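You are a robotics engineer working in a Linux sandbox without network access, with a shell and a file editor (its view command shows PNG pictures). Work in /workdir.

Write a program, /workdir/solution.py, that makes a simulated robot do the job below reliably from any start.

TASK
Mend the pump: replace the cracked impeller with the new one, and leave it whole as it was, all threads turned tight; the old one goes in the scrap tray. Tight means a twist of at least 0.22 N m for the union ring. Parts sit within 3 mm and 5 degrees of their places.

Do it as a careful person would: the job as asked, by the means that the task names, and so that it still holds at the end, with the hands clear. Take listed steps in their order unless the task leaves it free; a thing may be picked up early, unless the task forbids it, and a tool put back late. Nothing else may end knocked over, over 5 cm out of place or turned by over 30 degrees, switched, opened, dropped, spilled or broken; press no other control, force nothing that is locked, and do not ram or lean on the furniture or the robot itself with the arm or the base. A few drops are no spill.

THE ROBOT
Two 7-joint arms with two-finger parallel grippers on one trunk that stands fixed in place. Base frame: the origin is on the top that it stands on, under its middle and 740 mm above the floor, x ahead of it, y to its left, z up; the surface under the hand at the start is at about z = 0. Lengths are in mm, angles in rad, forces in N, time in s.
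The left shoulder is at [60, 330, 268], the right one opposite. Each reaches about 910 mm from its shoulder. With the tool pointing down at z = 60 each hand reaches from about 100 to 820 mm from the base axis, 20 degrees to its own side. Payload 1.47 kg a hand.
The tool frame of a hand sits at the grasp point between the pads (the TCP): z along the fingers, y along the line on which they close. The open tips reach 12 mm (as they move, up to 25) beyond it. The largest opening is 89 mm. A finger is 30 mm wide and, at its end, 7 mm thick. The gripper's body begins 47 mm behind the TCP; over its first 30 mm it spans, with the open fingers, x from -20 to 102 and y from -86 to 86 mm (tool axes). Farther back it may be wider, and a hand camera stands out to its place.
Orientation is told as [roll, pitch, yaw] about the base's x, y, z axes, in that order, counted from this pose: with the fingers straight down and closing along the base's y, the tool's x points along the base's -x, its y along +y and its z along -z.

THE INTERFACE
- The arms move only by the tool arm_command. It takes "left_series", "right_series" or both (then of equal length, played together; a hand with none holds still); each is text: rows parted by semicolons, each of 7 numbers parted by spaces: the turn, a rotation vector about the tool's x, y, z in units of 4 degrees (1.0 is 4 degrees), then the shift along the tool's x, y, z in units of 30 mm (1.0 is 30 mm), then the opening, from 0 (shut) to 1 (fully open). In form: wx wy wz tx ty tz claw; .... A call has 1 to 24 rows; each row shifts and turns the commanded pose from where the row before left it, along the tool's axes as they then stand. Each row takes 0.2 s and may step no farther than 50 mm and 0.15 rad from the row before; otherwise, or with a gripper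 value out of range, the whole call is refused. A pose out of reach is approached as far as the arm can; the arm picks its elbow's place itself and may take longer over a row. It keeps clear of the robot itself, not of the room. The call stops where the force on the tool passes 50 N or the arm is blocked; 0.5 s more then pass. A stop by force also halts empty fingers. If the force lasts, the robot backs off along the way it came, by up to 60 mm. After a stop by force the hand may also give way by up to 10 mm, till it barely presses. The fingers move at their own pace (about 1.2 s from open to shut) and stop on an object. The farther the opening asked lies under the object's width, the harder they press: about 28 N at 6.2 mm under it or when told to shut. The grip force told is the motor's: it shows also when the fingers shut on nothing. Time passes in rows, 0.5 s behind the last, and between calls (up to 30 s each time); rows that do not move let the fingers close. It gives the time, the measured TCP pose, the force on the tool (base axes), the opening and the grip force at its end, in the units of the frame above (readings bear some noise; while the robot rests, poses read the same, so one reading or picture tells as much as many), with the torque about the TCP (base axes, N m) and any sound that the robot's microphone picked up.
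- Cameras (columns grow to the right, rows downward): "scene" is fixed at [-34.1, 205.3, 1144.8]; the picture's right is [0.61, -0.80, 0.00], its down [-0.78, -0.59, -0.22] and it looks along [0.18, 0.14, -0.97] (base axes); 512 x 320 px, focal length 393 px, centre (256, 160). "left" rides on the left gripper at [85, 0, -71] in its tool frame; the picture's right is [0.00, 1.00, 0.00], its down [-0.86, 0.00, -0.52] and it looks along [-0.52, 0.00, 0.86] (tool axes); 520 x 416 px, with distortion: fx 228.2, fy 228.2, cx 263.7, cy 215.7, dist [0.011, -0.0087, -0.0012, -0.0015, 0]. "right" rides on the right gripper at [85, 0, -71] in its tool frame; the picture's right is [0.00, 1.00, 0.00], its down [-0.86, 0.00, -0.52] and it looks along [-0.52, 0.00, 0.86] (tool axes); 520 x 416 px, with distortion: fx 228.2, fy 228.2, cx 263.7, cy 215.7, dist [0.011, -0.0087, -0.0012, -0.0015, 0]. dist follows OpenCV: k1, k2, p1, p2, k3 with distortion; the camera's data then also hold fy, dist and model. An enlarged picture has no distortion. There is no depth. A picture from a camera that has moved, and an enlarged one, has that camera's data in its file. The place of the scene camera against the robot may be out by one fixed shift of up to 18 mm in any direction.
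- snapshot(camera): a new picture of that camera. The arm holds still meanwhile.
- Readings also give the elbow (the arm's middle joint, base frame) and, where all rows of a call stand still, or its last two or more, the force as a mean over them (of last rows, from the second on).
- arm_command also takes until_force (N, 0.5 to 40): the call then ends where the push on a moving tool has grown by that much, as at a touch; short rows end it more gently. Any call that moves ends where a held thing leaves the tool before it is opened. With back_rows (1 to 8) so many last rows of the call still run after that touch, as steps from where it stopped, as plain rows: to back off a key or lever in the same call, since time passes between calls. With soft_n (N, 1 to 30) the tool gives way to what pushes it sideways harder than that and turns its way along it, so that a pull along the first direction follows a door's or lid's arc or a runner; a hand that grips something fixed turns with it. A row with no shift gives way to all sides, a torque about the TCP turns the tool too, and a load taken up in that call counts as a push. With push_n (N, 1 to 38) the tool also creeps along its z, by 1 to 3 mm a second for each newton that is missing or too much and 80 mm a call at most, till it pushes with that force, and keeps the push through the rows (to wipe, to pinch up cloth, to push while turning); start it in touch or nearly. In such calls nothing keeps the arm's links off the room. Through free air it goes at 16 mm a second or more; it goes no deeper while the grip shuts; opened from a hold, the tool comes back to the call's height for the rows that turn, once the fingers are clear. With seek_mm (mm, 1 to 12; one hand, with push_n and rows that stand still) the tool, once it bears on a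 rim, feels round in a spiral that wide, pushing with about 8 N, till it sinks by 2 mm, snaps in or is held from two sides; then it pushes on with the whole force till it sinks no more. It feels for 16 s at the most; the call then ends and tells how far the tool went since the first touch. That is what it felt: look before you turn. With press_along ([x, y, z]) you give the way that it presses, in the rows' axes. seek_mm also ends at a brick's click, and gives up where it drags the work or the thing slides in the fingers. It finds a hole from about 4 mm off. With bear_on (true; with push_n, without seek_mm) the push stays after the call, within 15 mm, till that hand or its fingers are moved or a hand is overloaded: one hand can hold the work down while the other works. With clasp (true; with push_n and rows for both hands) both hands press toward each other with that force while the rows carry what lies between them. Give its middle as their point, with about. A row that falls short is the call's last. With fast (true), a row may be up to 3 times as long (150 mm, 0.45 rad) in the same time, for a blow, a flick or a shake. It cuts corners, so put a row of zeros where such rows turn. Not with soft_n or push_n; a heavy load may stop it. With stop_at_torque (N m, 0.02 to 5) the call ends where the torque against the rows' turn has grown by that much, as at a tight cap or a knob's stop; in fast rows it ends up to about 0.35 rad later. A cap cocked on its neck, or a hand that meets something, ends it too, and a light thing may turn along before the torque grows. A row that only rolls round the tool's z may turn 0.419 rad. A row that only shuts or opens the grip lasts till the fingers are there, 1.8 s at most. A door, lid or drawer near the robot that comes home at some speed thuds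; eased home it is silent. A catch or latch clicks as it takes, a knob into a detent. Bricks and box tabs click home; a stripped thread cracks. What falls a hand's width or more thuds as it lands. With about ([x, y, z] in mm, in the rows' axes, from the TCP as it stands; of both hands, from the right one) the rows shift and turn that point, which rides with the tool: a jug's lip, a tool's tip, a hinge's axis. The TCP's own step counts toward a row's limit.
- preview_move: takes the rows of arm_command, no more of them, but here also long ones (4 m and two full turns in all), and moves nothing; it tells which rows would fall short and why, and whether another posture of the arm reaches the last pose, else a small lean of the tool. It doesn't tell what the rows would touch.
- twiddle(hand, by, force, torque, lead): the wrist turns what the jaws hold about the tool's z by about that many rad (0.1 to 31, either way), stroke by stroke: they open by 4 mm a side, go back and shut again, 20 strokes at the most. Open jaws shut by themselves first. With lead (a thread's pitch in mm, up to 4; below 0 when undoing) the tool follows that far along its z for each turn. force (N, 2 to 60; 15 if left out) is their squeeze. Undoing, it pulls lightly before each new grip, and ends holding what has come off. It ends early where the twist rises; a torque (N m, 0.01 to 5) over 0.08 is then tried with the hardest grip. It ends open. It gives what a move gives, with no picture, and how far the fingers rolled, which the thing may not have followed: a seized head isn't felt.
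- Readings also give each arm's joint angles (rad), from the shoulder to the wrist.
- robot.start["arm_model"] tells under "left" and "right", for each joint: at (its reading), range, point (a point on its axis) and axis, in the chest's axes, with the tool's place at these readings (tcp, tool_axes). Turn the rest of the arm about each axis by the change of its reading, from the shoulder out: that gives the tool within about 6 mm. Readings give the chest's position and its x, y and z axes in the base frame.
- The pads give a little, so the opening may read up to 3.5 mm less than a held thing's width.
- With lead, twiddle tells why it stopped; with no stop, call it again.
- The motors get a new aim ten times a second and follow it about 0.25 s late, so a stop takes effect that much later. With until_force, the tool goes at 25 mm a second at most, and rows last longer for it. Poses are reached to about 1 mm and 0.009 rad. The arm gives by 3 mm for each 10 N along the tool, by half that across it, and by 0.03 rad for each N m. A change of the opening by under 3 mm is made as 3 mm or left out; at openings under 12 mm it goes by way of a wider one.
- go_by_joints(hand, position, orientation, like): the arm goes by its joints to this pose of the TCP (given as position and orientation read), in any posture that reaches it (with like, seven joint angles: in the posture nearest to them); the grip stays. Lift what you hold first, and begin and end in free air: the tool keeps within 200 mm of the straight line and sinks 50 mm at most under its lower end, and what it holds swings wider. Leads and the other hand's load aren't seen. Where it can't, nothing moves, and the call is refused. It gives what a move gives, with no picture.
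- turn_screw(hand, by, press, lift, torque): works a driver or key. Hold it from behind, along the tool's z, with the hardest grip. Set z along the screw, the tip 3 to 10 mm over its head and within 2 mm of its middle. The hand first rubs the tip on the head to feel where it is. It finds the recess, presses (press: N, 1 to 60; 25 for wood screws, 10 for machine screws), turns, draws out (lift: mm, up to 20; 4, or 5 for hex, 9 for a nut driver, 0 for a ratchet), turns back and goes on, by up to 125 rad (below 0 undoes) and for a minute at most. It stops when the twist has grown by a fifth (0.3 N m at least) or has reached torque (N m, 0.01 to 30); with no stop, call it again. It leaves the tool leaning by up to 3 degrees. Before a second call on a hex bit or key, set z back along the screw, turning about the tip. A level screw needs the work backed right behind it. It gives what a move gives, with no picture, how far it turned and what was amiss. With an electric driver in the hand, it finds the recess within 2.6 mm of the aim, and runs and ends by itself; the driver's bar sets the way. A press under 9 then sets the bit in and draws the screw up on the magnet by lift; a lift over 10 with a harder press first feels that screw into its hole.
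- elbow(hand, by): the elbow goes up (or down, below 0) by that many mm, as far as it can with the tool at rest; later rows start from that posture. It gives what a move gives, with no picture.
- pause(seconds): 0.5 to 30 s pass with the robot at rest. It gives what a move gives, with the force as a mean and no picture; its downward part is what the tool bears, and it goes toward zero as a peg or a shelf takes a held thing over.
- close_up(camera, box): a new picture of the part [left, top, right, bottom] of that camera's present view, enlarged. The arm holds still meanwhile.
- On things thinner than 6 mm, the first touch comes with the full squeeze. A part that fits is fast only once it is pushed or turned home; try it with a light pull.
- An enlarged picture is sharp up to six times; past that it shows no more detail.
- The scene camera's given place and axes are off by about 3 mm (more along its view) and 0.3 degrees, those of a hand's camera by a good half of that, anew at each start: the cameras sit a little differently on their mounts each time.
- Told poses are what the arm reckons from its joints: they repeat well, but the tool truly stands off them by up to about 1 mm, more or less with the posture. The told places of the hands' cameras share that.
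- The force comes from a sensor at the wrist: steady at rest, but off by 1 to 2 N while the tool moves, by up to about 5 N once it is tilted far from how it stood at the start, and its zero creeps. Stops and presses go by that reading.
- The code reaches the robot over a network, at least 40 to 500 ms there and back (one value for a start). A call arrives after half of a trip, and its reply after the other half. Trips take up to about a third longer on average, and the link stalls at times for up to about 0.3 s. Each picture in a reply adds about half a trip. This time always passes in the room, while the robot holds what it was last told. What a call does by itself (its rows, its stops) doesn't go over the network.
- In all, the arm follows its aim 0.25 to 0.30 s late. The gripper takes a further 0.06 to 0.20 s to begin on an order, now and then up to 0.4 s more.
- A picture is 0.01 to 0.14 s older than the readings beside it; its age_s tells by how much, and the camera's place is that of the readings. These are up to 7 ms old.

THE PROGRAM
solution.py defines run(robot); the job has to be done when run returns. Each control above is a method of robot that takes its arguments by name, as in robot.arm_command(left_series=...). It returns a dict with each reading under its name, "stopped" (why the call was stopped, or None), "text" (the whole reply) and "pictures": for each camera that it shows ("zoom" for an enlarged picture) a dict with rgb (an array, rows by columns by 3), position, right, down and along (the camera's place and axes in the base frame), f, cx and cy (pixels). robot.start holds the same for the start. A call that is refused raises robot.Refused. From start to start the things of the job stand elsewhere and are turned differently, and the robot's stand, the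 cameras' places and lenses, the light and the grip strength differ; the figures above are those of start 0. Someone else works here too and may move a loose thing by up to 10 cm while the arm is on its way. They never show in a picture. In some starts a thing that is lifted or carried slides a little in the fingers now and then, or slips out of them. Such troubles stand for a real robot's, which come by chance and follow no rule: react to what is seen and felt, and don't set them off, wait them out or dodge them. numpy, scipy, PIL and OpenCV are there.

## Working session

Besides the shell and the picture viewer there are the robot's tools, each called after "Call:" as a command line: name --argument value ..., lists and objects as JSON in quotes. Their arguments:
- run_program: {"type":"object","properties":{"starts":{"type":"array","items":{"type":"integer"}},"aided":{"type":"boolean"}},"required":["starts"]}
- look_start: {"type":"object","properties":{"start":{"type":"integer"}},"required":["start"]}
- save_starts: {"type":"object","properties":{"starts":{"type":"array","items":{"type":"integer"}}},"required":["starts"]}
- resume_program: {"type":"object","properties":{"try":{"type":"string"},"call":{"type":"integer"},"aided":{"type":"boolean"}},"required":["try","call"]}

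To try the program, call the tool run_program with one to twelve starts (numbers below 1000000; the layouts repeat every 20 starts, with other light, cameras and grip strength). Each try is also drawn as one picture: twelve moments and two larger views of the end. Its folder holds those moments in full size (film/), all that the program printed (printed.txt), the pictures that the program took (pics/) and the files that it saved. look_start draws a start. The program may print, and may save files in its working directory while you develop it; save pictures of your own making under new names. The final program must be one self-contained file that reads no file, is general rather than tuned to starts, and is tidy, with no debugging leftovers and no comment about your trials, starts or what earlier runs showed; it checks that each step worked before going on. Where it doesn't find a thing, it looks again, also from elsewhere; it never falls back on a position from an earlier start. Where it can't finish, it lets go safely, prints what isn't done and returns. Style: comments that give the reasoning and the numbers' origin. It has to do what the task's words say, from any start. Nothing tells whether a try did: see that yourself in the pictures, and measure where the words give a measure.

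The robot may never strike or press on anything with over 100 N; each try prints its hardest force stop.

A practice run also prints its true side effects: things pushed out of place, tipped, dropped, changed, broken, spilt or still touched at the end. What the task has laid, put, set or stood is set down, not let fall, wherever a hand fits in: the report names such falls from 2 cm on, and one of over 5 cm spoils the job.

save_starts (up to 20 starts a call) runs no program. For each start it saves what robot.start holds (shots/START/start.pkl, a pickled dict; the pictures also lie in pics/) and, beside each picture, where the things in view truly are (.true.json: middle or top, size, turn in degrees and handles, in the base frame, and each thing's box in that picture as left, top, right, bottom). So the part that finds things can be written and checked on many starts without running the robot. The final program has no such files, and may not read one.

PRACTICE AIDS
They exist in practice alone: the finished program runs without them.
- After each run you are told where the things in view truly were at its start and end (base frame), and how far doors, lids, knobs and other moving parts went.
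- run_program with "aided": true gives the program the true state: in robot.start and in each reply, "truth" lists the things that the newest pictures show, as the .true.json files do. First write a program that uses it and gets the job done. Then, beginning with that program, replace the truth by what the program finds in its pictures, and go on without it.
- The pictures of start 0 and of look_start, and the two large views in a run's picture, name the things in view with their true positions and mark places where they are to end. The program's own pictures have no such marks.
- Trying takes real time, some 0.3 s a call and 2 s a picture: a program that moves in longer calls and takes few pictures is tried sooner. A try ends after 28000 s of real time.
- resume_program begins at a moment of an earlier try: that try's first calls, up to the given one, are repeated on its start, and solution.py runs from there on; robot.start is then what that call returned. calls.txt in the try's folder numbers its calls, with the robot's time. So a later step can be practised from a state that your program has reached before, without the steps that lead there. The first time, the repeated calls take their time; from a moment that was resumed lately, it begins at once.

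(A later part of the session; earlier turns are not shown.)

```bash
cd /workdir && ls && wc -l src/*.py && cat runs/023_start12/log.txt | tail -60
```

```text
build.py
data
ed.py
kin0.py
kin1.py
lg.py
lib0.py
mont.py
off.py
pics
runs
shots
solution.py
src
src_bak1
start0
stats.py
stats2.py
summ.py
t_fam.py
t_fit.py
t_fit2.py
t_kin.py
t_map.py
t_plan.py
t_prof.py
t_room.py
v_sv.py
   63 src/debug.py
   74 src/p1_base.py
  103 src/p2_kin.py
   83 src/p3_view.py
  137 src/p4_room.py
  139 src/p5_parts.py
  322 src/p6_arms.py
  513 src/p7_job.py
    7 src/x_apart.py
   28 src/x_drop.py
 1469 total
 15    22 survey [170. 195.] [ 442.5  -260.      1.57] [315. 430.]
 15    22 visit left [170. 195.] slack 9.72 [ 1.95 -1.83 -0.97  3.01 -1.    1.9  -1.57] 2
 21    34 measure union ring [161.9 200.5] 0.88 off (array([1.9, 0.5]), 0) k01m
 23    36 measure union ring [161.79 200.81] 0.90 off (array([1.79, 0.81]), 0) k02m
 23    36 visit left [161.79 200.81] slack 3.77 [ 1.92 -1.85 -0.94  3.04 -0.96  1.91 -1.57] 2
 27    45 feel union ring 144.40 0.40
 34    57 undo 0.25 [159.87 199.99] [160.2 201.2 126.3] [-3.4  1.3  0.4] [ 0.23  0.25 -0.04] False
 39    66 undo 0.50 [159.84 199.97] [159.9 200.2 127.3] [ 2.   0.7 -0.1] [-0.26  0.07  0.03] False
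 43    74 undo 0.75 [159.96 200.01] [159.9 199.8 127.9] [ 1.6  1.4 -0.3] [-0.07  0.21  0.02] False
 47    83 undo 1.00 [159.98 200.03] [160.  200.1 128.9] [0.2 0.5 0.3] [-0.06 -0.02  0.04] False
 51    91 undo 1.25 [159.79 200.06] [159.8 200.1 129.8] [-0.3  0.4  0.5] [-0.02  0.    0.  ] False
 55    99 undo 1.50 [159.96 200.04] [160.  200.2 130.8] [-0.4  0.5  0.4] [-0.04 -0.01 -0.01] False
 59   107 undo 1.75 [159.98 200.01] [160.  200.1 131. ] [ 0.3 -0.4  0. ] [-0.02  0.03  0.03] False
 63   115 undo 2.00 [159.96 199.96] [159.9 200.3 132.4] [-0.5  1.1  0.4] [-0.05  0.03  0.  ] False
 67   123 undo 2.25 [159.96 199.96] [159.9 200.2 132.8] [-0.3  0.4  0.6] [-0.05 -0.01  0.  ] False
 71   131 undo 2.50 [159.96 199.96] [160.1 200.2 132.9] [ 0.  -0.1  1.1] [-0.03  0.01 -0.01] False
 75   139 undo 2.75 [159.96 199.96] [160.3 200.5 134.4] [0.3 0.3 1.2] [-0.03  0.03  0.  ] False
 79   147 undo 3.00 [159.96 199.96] [160.1 200.1 134.9] [0.5 0.5 1.2] [-0.05 -0.02 -0.03] False
 83   155 undo 3.25 [159.96 199.96] [159.8 200.1 135.3] [-0.2  0.1 -0.2] [-0.02 -0.03  0.  ] False
 84   157 bias [-1.54  1.29  0.  ] pump off (array([-0.04, -0.04]), 0)
 84   157 visit left [195.  15.] slack 23.00 [ 2.69 -1.23 -1.61  2.58 -1.42  1.26  0.52] 2
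 84   157 make way right [ 0.87 -0.37 -0.36  1.49  0.03  1.45  2.49] 94.31 204.35 2
 93   171 ground [195.  15.] 161 162 305 true (array([ 0.44, -0.12,  0.8 ]), 1)
 96   179 set down union ring [-0.1 -0.3  1.1] [-0.1  0.4  0.3]
 98   184 visit left [159.96 199.96] slack 3.03 [ 1.92 -1.84 -0.93  3.04 -0.96  1.9  -1.57] 2
105   198 feel cover 184.40 -0.60
113   214 pull [160.  199.4 206. ] [0.3 0.3 0.1] None
113   214 visit left [330. 120.] slack 52.00 [ 2.15 -1.24 -1.51  2.58 -1.34  1.32 -0.52] 2
121   224 ground [330. 120.] 174 181 305 true (array([ 0.44, -0.26,  0.1 ]), 1)
124   233 set down cover [ 0.3  0.  -0.1] [0.4 0.1 0.5]
126   237 visit left [159.96 199.96] slack 3.03 [ 1.92 -1.84 -0.93  3.04 -0.96  1.9  -1.57] 2
132   248 feel cracked impeller 150.40 -0.60
140   264 pull [159.3 200.4 182.1] [ 0.6  0.1 -0.5] None
140   264 visit left [ 450.5 -235. ] slack 25.02 [ 1.    0.96 -0.06  1.08  0.05  1.11 -1.15] 2
147   276    > arm_command ['stopped in row 4 (left hand): the held thing left the tool; the commanded pose is now the measured one']
147   276 LOST cracked impeller [249.5 108.5]
148   278 visit left [249.5 108.5] slack 53.38 [ 1.96 -0.93 -0.66  2.27 -0.52  1.67 -1.15] 2
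160   299 visit left [295. 115.] slack 54.21 [ 1.98 -1.03 -0.98  2.51 -0.8   1.44  1.99] 2
168   312 locate cracked impeller [295. 115.  20.] [261.52 125.21  15.59] [ 0.92 -0.3   0.23] low 4.39 ov 0.88 (array([-0.29, -0.07]), 76) k03l
```

```bash
cd /workdir && cat src/p7_job.py
```

```text
# ------------------------------------------------------------------ the job

PITCH = 2.5                 # of the ring's thread, which holds for three turns
TURNS = 3
STROKE = np.pi / 2          # one stroke of the wrist on the ring
LOOK = 80                   # parts are measured from this far above the height at which they are taken
TRAY_FLOOR = 4
HOUSING_TOP = 111


class Mender:
    def __init__(self, robot):
        self.arms = Arms(robot)
        self.arms.things = self.things
        self.ring, self.cover, self.old, self.new = self.parts = new_parts()
        self.pump = self.tray = None
        self.hand = self.posture = None     # the hand that works on the pump, and its arm's posture there
        self.bias = dict.fromkeys(HANDS, np.zeros(3))   # by which a hand's camera misplaces things, in the tool's axes

    def things(self):
        things = [(part.place, part.radius + 12 * (not part.standing), part.height) for part in self.parts if part.place is not None]
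        if self.pump is not None:           # board, outlet and cable, motor and ring, the cover's barb
            things += [(self.pump, *size) for size in ((80, 14), (58, 100), (31, 126), (12, 160))]
        return things + ([] if self.tray is None else [(self.tray, 80, 24)])

    # ---- finding things

    def survey(self):
        """Look round from where the hands stand, and from elsewhere until pump and tray are found."""
        arms = self.arms
        shots = arms.panorama('left') + arms.panorama('right') + [arms.shot('scene')]
        for camera in arms.tint:
            arms.tint[camera] = tint_of([arms.view(*shot) for shot in shots if shot[0] == camera])
        views = [arms.view(*shot) for shot in shots]
        elsewhere = self.viewpoints((300, 0))
        while True:
            arms.room = room = Room(views)
            self.pump, self.tray = next(iter(room.pumps()), None), room.tray(views)
            feet = [(chain.shoulder, 70) for chain in arms.chain.values()] + [((0, 0), 60)]
            room.map_obstacles(self.pump, feet + [(xy, 88) for xy in (self.pump, self.tray) if xy is not None])
            if self.pump is not None and self.tray is not None:
                break
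            more = next(elsewhere, None)
            if more is None:
                raise Trouble('the pump or the scrap tray is nowhere to be seen')
            views = views + more
        self.new.place = next(iter(room.sightings(self.new, views, self.taken(self.new))), None)
        note('survey', self.pump, self.tray, self.new.place)  #D

    def hover(self, xy, height):
        """Bring an empty hand to a height over a place. Gives that hand, or None."""
        arms = self.arms
        for hand in sorted(HANDS, key=lambda hand: abs(apart(arms.chain[hand].shoulder, xy) - 400) - 200 * (hand == self.hand)):
            if not arms.held[hand]:
                try:
                    arms.visit(hand, xy, height, OPENING)
                    return hand
                except Trouble:
                    pass

    def viewpoints(self, around):
        """Panoramas from high over the bench: first over one place, then over others, ever farther from it."""
        arms = self.arms
        grid = PLAN[10::50, 10::50][arms.room.margin[10::50, 10::50] > 40][:, :2]
        for xy in [np.array(around, float)] + sorted(grid, key=lambda xy: apart(xy, around))[1:12]:
            hand = self.hover(xy, 330)
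            if hand:
                yield [arms.view(*shot) for shot in arms.panorama(hand)] + [arms.look('scene')]

    def taken(self, part):
        """Patches in which something other than this part has been seen."""
        others = [(p.place, p.radius + 8) for p in self.parts if p is not part and p.place is not None]
        return others + [(self.pump, 66 if part.colour == 'brass' else 50)]

    def leads(self, part):
        """Points at which a loose part may be, from ever wider looks round the place where it was. Colour
        alone does not tell it from the pump, so the pump is looked at closely in any case."""
        last, part.place, tried = self.pump if part.place is None else part.place, None, []
        if apart(last, self.pump) < 20:
            yield at(self.pump, 125)
        for count, views in enumerate(self.viewpoints(last)):
            for xy in self.arms.room.sightings(part, views, self.taken(part) + tried)[:2]:
                yield at(xy, 20)
                tried.append((xy, 15))
            if count == 0 and apart(last, self.pump) < 200:
                yield at(self.pump, 125)
                for way in circle(4) @ rz(0.4)[:2, :2]:
                    yield at(self.pump + 50 * way, 30)

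    def find(self, part):
        """The pose of a part that is not known to stand at its place."""
        arms = self.arms
        for point in self.leads(part):
            hand = self.hover(point[:2], CARRY)
            if not hand:
                continue
            views = [arms.zoom(hand, point, 70) for _ in arms.quarter_turns(hand)]
            for view in views:
                view.hide([(*self.pump, z, 30) for z in (30, 60, 90) if point[2] < HOUSING_TOP]
                          + [(*p.place, p.height / 2, p.radius + 6) for p in self.parts if p.place is not None and p.colour == part.colour])
            foot, axis, overlap = part.locate(views, point)
            note('locate', part.name, point, foot, axis, 'low', part.lowest(foot, axis), 'ov', overlap, off(part, (foot + axis * part.height / 2)[:2]), [keep(v, 'l', part, foot, axis) for v in views][0])  #D
            if overlap > 0.55:
                if part.lowest(foot, axis) < 6:     # heights are less sure than that the bench bears it
                    foot[2] -= part.lowest(foot, axis) - TRAY_FLOOR * (apart(foot, self.tray) < 45)
                part.place = (foot + axis * part.height / 2)[:2]
                return foot, axis
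        raise Trouble(f'the {part.name} is nowhere to be found')

    def measure(self, hand, part, xy, foot=0):
        """The place of an upright part near xy, from a close picture taken straight over it; or None."""
        arms = self.arms
        for spread in (30, 6, 6):
            arms.move(hand, at(xy, foot + part.grip + LOOK))
            view = arms.zoom(hand, at(xy, foot + part.height / 2), part.radius + spread + 8)
            if foot and part is self.ring:      # the cover's barb hides some of it
                view.shown &= ~ndimage.binary_dilation(view.colour('brass'), iterations=2)
            guesses = xy + np.mgrid[-spread:spread + 1:6, -spread:spread + 1:6].reshape(2, -1).T
            seen, _, overlap = part.fit([view], lambda numbers: (at(numbers, foot), UP), guesses)
            seen = (seen - arms.axes(hand) @ self.bias[hand])[:2]
            note('measure', part.name, seen, round(overlap, 2), 'off', off(part, seen), keep(view, 'm', part, at(seen, foot)))  #D
            if overlap < 0.5:
                return None
            if apart(seen, xy) < 4 or apart(seen, xy) > 25:
                return seen
            xy = seen
        return seen

    # ---- taking and putting down

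    def grasp(self, hand, part):
        width = self.arms.jaws(hand, part.width - 12)
        if abs(width - part.width) > 3.5:
            note('bad grasp', part.name, width)  #D
            self.arms.jaws(hand, part.opening)
            return False
        return True

    def let_go(self, hand, **how):
        arms = self.arms
        part, arms.held[hand] = arms.held[hand], None
        arms.jaws(hand, part.opening)
        arms.rise(hand, **how)

    def lift(self, hand, part, by):
        self.arms.held[hand], part.place = part, None
        self.arms.shift(hand, by * UP, step=12)

    def pick_up(self, hand, part):
        """Take a part that stands on the bench. False if it does not stand at its place."""
        arms = self.arms
        arms.jaws(hand, part.opening)
        arms.visit(hand, part.place, part.grip, part.opening, like=part.posture if hand == self.hand else None)
        seen = self.measure(hand, part, part.place)
        if seen is None or apart(seen, part.place) > 20:
            part.place, part.standing = part.place if seen is None else seen, seen is not None
            return False
        arms.settle(hand, at(seen, part.height + 29))
        touch = arms.sink(hand, part.grip, step=4, until_force=5)
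        if touch or not self.grasp(hand, part):
            note('pick failed', touch)  #D
            part.standing = False
            return False
        self.lift(hand, part, LOW)
        return True

    def stand_up(self, part, foot, axis):
        """Take a part that lies, or sits on something, by its handle, and stand it on the bench. The hand
        leans one way to take it and the other way to set it down, in the plane of the part's axis."""
        arms = self.arms
        tilt, heading = math.acos(axis[2]), math.atan2(axis[1], axis[0])
        floor = part.lowest(foot, axis)
        floor = max(floor, HOUSING_TOP) if floor > 60 and not part.hole else floor
        headings = [heading] if math.sin(tilt) > 0.15 else YAWS[:12:2]
        plans = []
        for heading, side, lean in itertools.product(headings, (-1, 1), np.radians([0, 10, 20, 30, 45])):
            yaw = heading + np.pi * (side < 0)
            place, hold = part.hold(foot, axis, down(yaw, side * lean), floor)
            left = max(0, tilt - lean - (1.4 if side < 0 else 0.75))     # the camera keeps the hand from leaning far its way
            if lean <= tilt and hold > 0.2:
                for hand in HANDS:
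                    how = dict(touching=part.place, lean=side * lean, yaws=[yaw])
                    for slack, _ in arms.options(hand, place[:2], place[2], part.opening, **how)[:1]:
                        worth = min(hold, 0.6) - 0.6 * max(left, 0.3) + 0.03 * min(slack, 10) + 0.1 * (hand == self.hand)
                        plans.append((worth, hand, place, side * (lean - tilt + left), how))
        for worth, hand, place, end_lean, how in sorted(plans, key=lambda plan: -plan[0])[:4]:
            note('stand up', part.name, worth, hand, place, np.degrees([tilt, how['lean'], end_lean]))  #D
            arms.jaws(hand, part.opening)
            try:
                arms.visit(hand, place[:2], place[2], part.opening, **how)
            except Trouble:
                continue
            axes = down(how['yaws'][0], how['lean'])
            arms.settle(hand, place + 50 * UP, axes)
            arms.sink(hand, place[2], step=4, until_force=5)
            if arms.place(hand)[2] < place[2] + 4 and self.grasp(hand, part):
                turn = down(how['yaws'][0], end_lean) @ axes.T
                rest = -part.lowest(turn @ (foot - arms.place(hand)), turn @ axis)
                self.lift(hand, part, max(LOW, 0.4 * place[2]))
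                self.put_aside(hand, {hand, self.hand}, rest, end_lean)
                part.standing = abs(end_lean - how['lean']) > tilt - 0.05
            return
        raise Trouble(f'the {part.name} lies where no hand can take it')

    def fetch(self, hand, part):
        """Get a loose part into a hand. If it is out of reach, the other hand passes it on."""
        arms = self.arms

        def takers():
            return [h for h in (hand, other(hand)) if arms.options(h, part.place, part.grip, part.opening)]
        for _ in range(10):
            if part.place is not None and part.standing and takers():
                taker = takers()[0]
                if self.pick_up(taker, part):
                    if taker == hand:
                        return
                    self.put_aside(taker, HANDS)
            else:
                foot, axis = self.find(part)
                part.standing = axis[2] > math.cos(0.2) and part.lowest(foot, axis) < 2 and bool(takers())
                if not part.standing:
                    self.stand_up(part, foot, axis)
        raise Trouble(f'the {part.name} cannot be picked up')

    def set_down(self, hand, xy, rest, axes=None):
        """Lower the held part until it stands, with the TCP at about the height rest, and let go.
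        False if it meets something well before."""
        arms = self.arms
        part = arms.held[hand]
        arms.move(hand, at(xy, arms.aim[hand][0][2]), axes, step=20)
        if arms.sink(hand, rest + 16, step=5, until_force=5):
            arms.rise(hand, rest + LOW)
            return False
        arms.sink(hand, rest - 9, step=1.5, until_force=2.5)
        note('set down', part.name, arms.place(hand) - at(xy, rest), arms.read(hand, 'wrist_force'))  #D
        part.place, part.posture, part.standing = arms.place(hand)[:2], arms.joints(hand), True
        self.let_go(hand)
        return True

    def ground_is(self, hand, xy, radius, test):
        """Whether what the hand's camera shows of the ground round xy passes a test."""
        view = self.arms.look(hand)
        good, shown = view.sample(test(view), PLAN[near(xy, radius)])
        note('ground', xy, (good & shown).sum(), shown.sum(), len(shown), 'true', true_in_hand(self.arms, hand))  #D
        return (good & shown).sum() >= 0.88 * shown.sum()

    def put_aside(self, hand, takers, rest=None, lean=0.0):
        """Stand the held part on bare bench near the pump, where all of takers reach it with ease."""
        arms, room = self.arms, self.arms.room
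        part = arms.held[hand]
        rest = part.grip if rest is None else rest
        free = room.bare & (room.margin > 30) & ~patches([(xy, radius) for xy, radius, _ in self.things()])
        space = ndimage.distance_transform_edt(free) * CELL
        score = space.clip(0, 110) - 0.25 * np.linalg.norm(PLAN[..., :2] - self.pump, axis=-1) - 1000 * (space < 55)
        for taker in takers:    # an arm works best 330 to 560 mm from its column
            score -= (abs(np.linalg.norm(PLAN[..., :2] - arms.chain[taker].shoulder[:2], axis=-1) - 445) - 115).clip(0)
        for _ in range(16):
            xy = PLAN.reshape(-1, 3)[score.argmax(), :2] * 1.0
            score[near(xy, 60)] = -np.inf
            if (all(any(slack > 10 for slack, _ in arms.options(h, xy, part.grip, part.opening)) for h in takers)
                    and any(slack > 0 for slack, _ in arms.options(hand, xy, rest, part.opening, lean=lean))):
                arms.visit(hand, xy, rest, part.opening, lean=lean)
                # Something may have been put there since the survey.
                if (self.ground_is(hand, xy, 50, lambda view: view.bare(0.2))
                        and self.set_down(hand, xy, rest, down(yaw_of(arms.axes(hand)), lean))):
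                    return True
        raise Trouble(f'there is no free place for the {part.name}')

    def tray_spot(self, hand):
        """A place in the tray that this hand reaches, as near the middle as will do; or None."""
        def worth(xy):
            options = self.arms.options(hand, xy, TRAY_FLOOR + self.old.grip, self.old.opening, touching=self.tray)
            return min(options[0][0], 25) - 0.1 * apart(xy, self.tray) if options else -np.inf
        # 25 mm along and 8 mm across keep the impeller 15 mm from the rim.
        spots = [self.tray[:2] + (rz(self.tray[2]) @ [25 * along, 8 * across, 0])[:2]
                 for along, across in [(0, 0), *itertools.product((-1, 1), repeat=2)]]
        worths = [worth(spots[0])]
        worths += [worth(xy) for xy in spots[1:] if worths[0] < 22]
        return spots[np.argmax(worths)] if max(worths) > -np.inf else None

    def scrap(self):
        """Stand the cracked impeller, which the pump's hand holds, in the tray."""
        arms, hand, old = self.arms, self.hand, self.old
        if self.tray_spot(hand) is None:
            self.put_aside(hand, HANDS)
            hand = other(hand)
            self.fetch(hand, old)
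        spot = self.tray_spot(hand)
        if spot is not None:
            arms.visit(hand, spot, TRAY_FLOOR + old.grip, old.opening, touching=self.tray)
            if self.ground_is(hand, spot, 24, lambda view: view.colour('red')) and self.set_down(hand, spot, TRAY_FLOOR + old.grip):
                return True
        # The tray has been moved: free the hand and look for it.
        self.put_aside(hand, {hand, self.hand})
        self.tray = next((tray for tray in map(arms.room.tray, self.viewpoints(self.tray[:2])) if tray is not None), None)
        if self.tray is None:
            raise Trouble('the scrap tray is nowhere to be seen')
        return False

    # ---- at the pump

    def choose_hand(self):
        """The hand with the most room at the pump; each thing that it cannot reach costs a handing over."""
        def worth(hand):
            options = self.arms.options(hand, self.pump, self.ring.seat + self.ring.grip, self.ring.opening, STROKE)
            misses = sum([self.tray_spot(hand) is None, self.new.place is not None
                          and not self.arms.options(hand, self.new.place, self.new.grip, self.new.opening)])
            return min(options[0][0], 25) + 0.01 * options[0][0] - 18 * misses if options else -np.inf
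        self.hand = max(HANDS, key=worth)

    def over_pump(self):
        """Every visit uses the same posture, so that the arm's own errors repeat."""
        self.posture = self.arms.visit(self.hand, self.pump, self.ring.seat + self.ring.grip, self.ring.opening,
                                       roll=STROKE, like=self.posture)

    def feel(self, part):
        """The TCP's height when the fingertips touch the top of a part on the pump."""
        arms, hand = self.arms, self.hand
        opening, tips = (38, 24) if part.hole else (0, 25)      # on the ring they stand beside the cover's cone
        top = part.seat + part.height + tips
        arms.rise(hand, top + 21)
        arms.jaws(hand, opening)
        arms.settle(hand, at(self.pump, top + 18))
        arms.sink(hand, top - 6, step=1.5, until_force=3)
        height = arms.place(hand)[2]
        note('feel', part.name, height, height - top)  #D
        arms.shift(hand, 5 * UP)
        return height

    def on_ring(self, yaw, turns):
        """Take a new grip on the ring, which is this many turns undone."""
        arms, hand, ring = self.arms, self.hand, self.ring
        place = at(self.pump, ring.seat + ring.grip + PITCH * np.clip(turns, 0, TURNS))
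        arms.jaws(hand, ring.opening)
        if arms.place(hand)[2] > place[2] + 8 and arms.sink(hand, place[2], step=4, until_force=8):
            raise Trouble('something is in the way of the fingers at the union ring')
        arms.shift(hand, (place - arms.aim[hand][0]) * UP, wrap(yaw_of(arms.aim[hand][1]) - yaw) * UP, spin=0.3)
        if np.linalg.norm(place - arms.aim[hand][0]) > 0.4 or arms.aim[hand][1][2, 2] > -math.cos(0.008):
            arms.move(hand, place)
        if not self.grasp(hand, ring):
            raise Trouble('the union ring is not between the fingers')
        self.centre(turns)

    def centre(self, turns):
        """The jaws centre the tool on the ring along their line, and that corrects the pump's place."""
        if turns < TURNS - 1:
            line = self.arms.axes(self.hand)[:2, 1]
            self.pump = self.pump + line * (line @ (self.arms.place(self.hand)[:2] - self.pump))

    def unscrew(self, turns=0.0):
        """Undo the ring until it comes away in the hand."""
        arms, hand = self.arms, self.hand
        yaw = yaw_of(arms.chain[hand].tool(self.posture)[1])
        while turns < 2 * TURNS:
            self.on_ring(yaw, turns)
            stop = arms.shift(hand, PITCH * STROKE / (2 * np.pi) * UP, -STROKE * UP, spin=0.14 if turns == 0 else 0.25)
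            turns += STROKE / (2 * np.pi)
            self.centre(turns)
            note('undo', turns, self.pump, arms.place(hand), arms.read(hand, 'wrist_force'), arms.read(hand, 'wrist_torque'), bool(stop))  #D
            # A light pull tells whether the thread has let go: if not, the arm gives way by under 10 mm.
            if turns > TURNS and not arms.shift(hand, 16 * UP, step=2, until_force=7):
                arms.held[hand] = self.ring
                return
        raise Trouble('the union ring does not come off')

    def take_off_ring(self):
        arms, hand, ring = self.arms, self.hand, self.ring
        self.over_pump()
        seen = self.measure(hand, ring, self.pump, ring.seat)
        if seen is None:
            raise Trouble('the union ring is not on the pump')
        self.pump, axes = seen, arms.axes(hand)
        self.over_pump()
        ring.top = self.feel(ring)
        self.unscrew()
        self.bias[hand] = axes.T @ at(seen - self.pump, 0)
        note('bias', self.bias[hand], 'pump off', off(self.cover, self.pump))  #D

    def take_out(self, part):
        """Lift the cover off the pump, or pull the impeller off its spindle."""
        arms, hand = self.arms, self.hand
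        self.over_pump()
        part.top = self.feel(part)
        for _ in range(3):
            arms.jaws(hand, part.opening)
            arms.settle(hand, at(self.pump, part.top + 5))
            touch = arms.sink(hand, part.seat + part.grip, step=4, until_force=6)
            if not touch and self.grasp(hand, part):
                # The arm gives way by up to 28 mm before a tight impeller begins to move.
                arms.held[hand] = part
                stop = arms.shift(hand, 46 * UP, step=2)
                note('pull', arms.place(hand), arms.read(hand, 'wrist_force'), stop)  #D
                return
            arms.rise(hand)
        raise Trouble(f'the {part.name} cannot be gripped')

    def lower_in(self, part, rest, allowed):
        """Lower the held part down the pump's axis until it bears, no more than allowed above the height
        rest. If it does not get there, it sits askew in the fingers, and is put aside for a new grip."""
        arms, hand = self.arms, self.hand
        self.over_pump()
        arms.look(hand)  #D
        note('in hand', true_in_hand(arms, hand))  #D
        if not arms.move(hand, at(self.pump, 135 + part.grip), until_force=5):
            arms.settle(hand, at(self.pump, 130 + part.grip))
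            arms.sink(hand, rest + part.grip - 6, step=2, until_force=4)
        note('lower', part.name, arms.place(hand) - at(self.pump, rest + part.grip), arms.read(hand, 'wrist_force'))  #D
        if arms.place(hand)[2] > rest + part.grip + allowed:
            arms.shift(hand, push_n=9, seek_mm=3)
            note('sought', part.name, arms.place(hand) - at(self.pump, rest + part.grip), arms.read(hand, 'wrist_force'))  #D
        if arms.place(hand)[2] > rest + part.grip + allowed:
            self.put_aside(hand, [hand])
            return False
        return True

    def sits(self, part, top):
        """Whether a part that has been put on the pump is as low as it belongs; if not, it is loose again."""
        high = self.feel(part) - top
        note('sits', part.name, high)  #D
        part.place, part.standing = None if abs(high) < 1.5 else self.pump, False
        return abs(high) < 1.5

    def fit_impeller(self):
        """The rotor meets its push fit 14 mm above its seat. That takes up to 35 N."""
        arms, hand, new = self.arms, self.hand, self.new
        if not self.lower_in(new, new.seat, 17):
            return False
        arms.shift(hand, rows=8, push_n=37, soft_n=6)
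        note('pushed', arms.place(hand)[2] - new.seat - new.grip, arms.read(hand, 'wrist_force'))  #D
        self.let_go(hand, height=self.old.top + 21)
        if self.sits(new, self.old.top):
            return True
        if arms.place(hand)[2] < self.old.top + 19:     # it is on its way in, but the stem has slid in the fingers
            arms.shift(hand, -5 * UP)
            arms.shift(hand, rows=8, push_n=38)
        return self.sits(new, self.old.top)

    def fit_cover(self):
        """Its spigot has 1 mm of play in the housing; on the rim it stands 3 to 4 mm too high."""
        if not self.lower_in(self.cover, self.cover.seat, 2):
            return False
        self.let_go(self.hand, height=self.cover.top + 21)
        return self.sits(self.cover, self.cover.top)

    def fit_ring(self):
        arms, hand, ring = self.arms, self.hand, self.ring
        if not self.lower_in(ring, ring.seat + PITCH * TURNS, 3):
            return False
        yaw = yaw_of(arms.axes(hand)) + STROKE
        arms.held[hand], turns, tight = None, TURNS, False
        while turns > -2 and not tight:
            self.on_ring(yaw, turns)
            stop = arms.shift(hand, -PITCH * STROKE / (2 * np.pi) * UP, STROKE * UP, spin=0.2 if turns > 0.6 else 0.1, stop_at_torque=0.15)
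            turns -= max(0.05, wrap(yaw - yaw_of(arms.axes(hand))) / (2 * np.pi))
            note('screw', turns, arms.place(hand), arms.read(hand, 'wrist_force'), arms.read(hand, 'wrist_torque'), bool(stop))  #D
            if stop:
                # Once the ring is home, 0.27 rad more winds the wrist up to about 0.7 N m; 0.22 are asked for.
                self.on_ring(yaw, turns)
                arms.shift(hand, turn=0.27 * UP, spin=0.03)
                note('over', np.degrees(wrap(yaw - yaw_of(arms.axes(hand)))), arms.read(hand, 'wrist_torque'))  #D
                tight = arms.read(hand, 'wrist_torque')[2] > 0.4
        arms.jaws(hand, ring.opening)
        if self.sits(ring, ring.top) and tight:
            return True
        ring.place = None
        self.unscrew(max(turns, 0))
        self.put_aside(hand, [hand])
        return False

    def transfer(self, part, put, take=None):
        """Get a part into the pump's hand and put it away, until that has worked."""
        for attempt in range(6):
            try:
                if take and attempt == 0:
                    take()
                else:
                    self.fetch(self.hand, part)
                checkpoint(self, 'held_' + part.name[:3])  #D
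                if put():
                    return
            except Lost:
                note('LOST', part.name, part.place)  #D
                print(f'The {part.name} has slipped out of the fingers.')
        raise Trouble(f'the {part.name} cannot be brought to its place')

    def steps(self):
        def aside():
            return self.put_aside(self.hand, [self.hand])
        return [('take the union ring off', lambda: self.transfer(self.ring, aside, self.take_off_ring)),
                ('take the cover off', lambda: self.transfer(self.cover, aside, lambda: self.take_out(self.cover))),
                ('scrap the cracked impeller', lambda: self.transfer(self.old, self.scrap, lambda: self.take_out(self.old))),
                ('fit the new impeller', lambda: self.transfer(self.new, self.fit_impeller)),
                ('put the cover on', lambda: self.transfer(self.cover, self.fit_cover)),
                ('screw the union ring tight', lambda: self.transfer(self.ring, self.fit_ring))]

    def mend(self):
        self.survey()
        self.choose_hand()
        for name, step in self.steps():
            step()
        self.arms.rise(self.hand, CARRY + 60)


def run(robot):
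    mender = Mender(robot)
    try:
        mender.mend()
    except Trouble as error:
        print('Not done:', error)
    finally:  #D
        finish(mender)  #D
```

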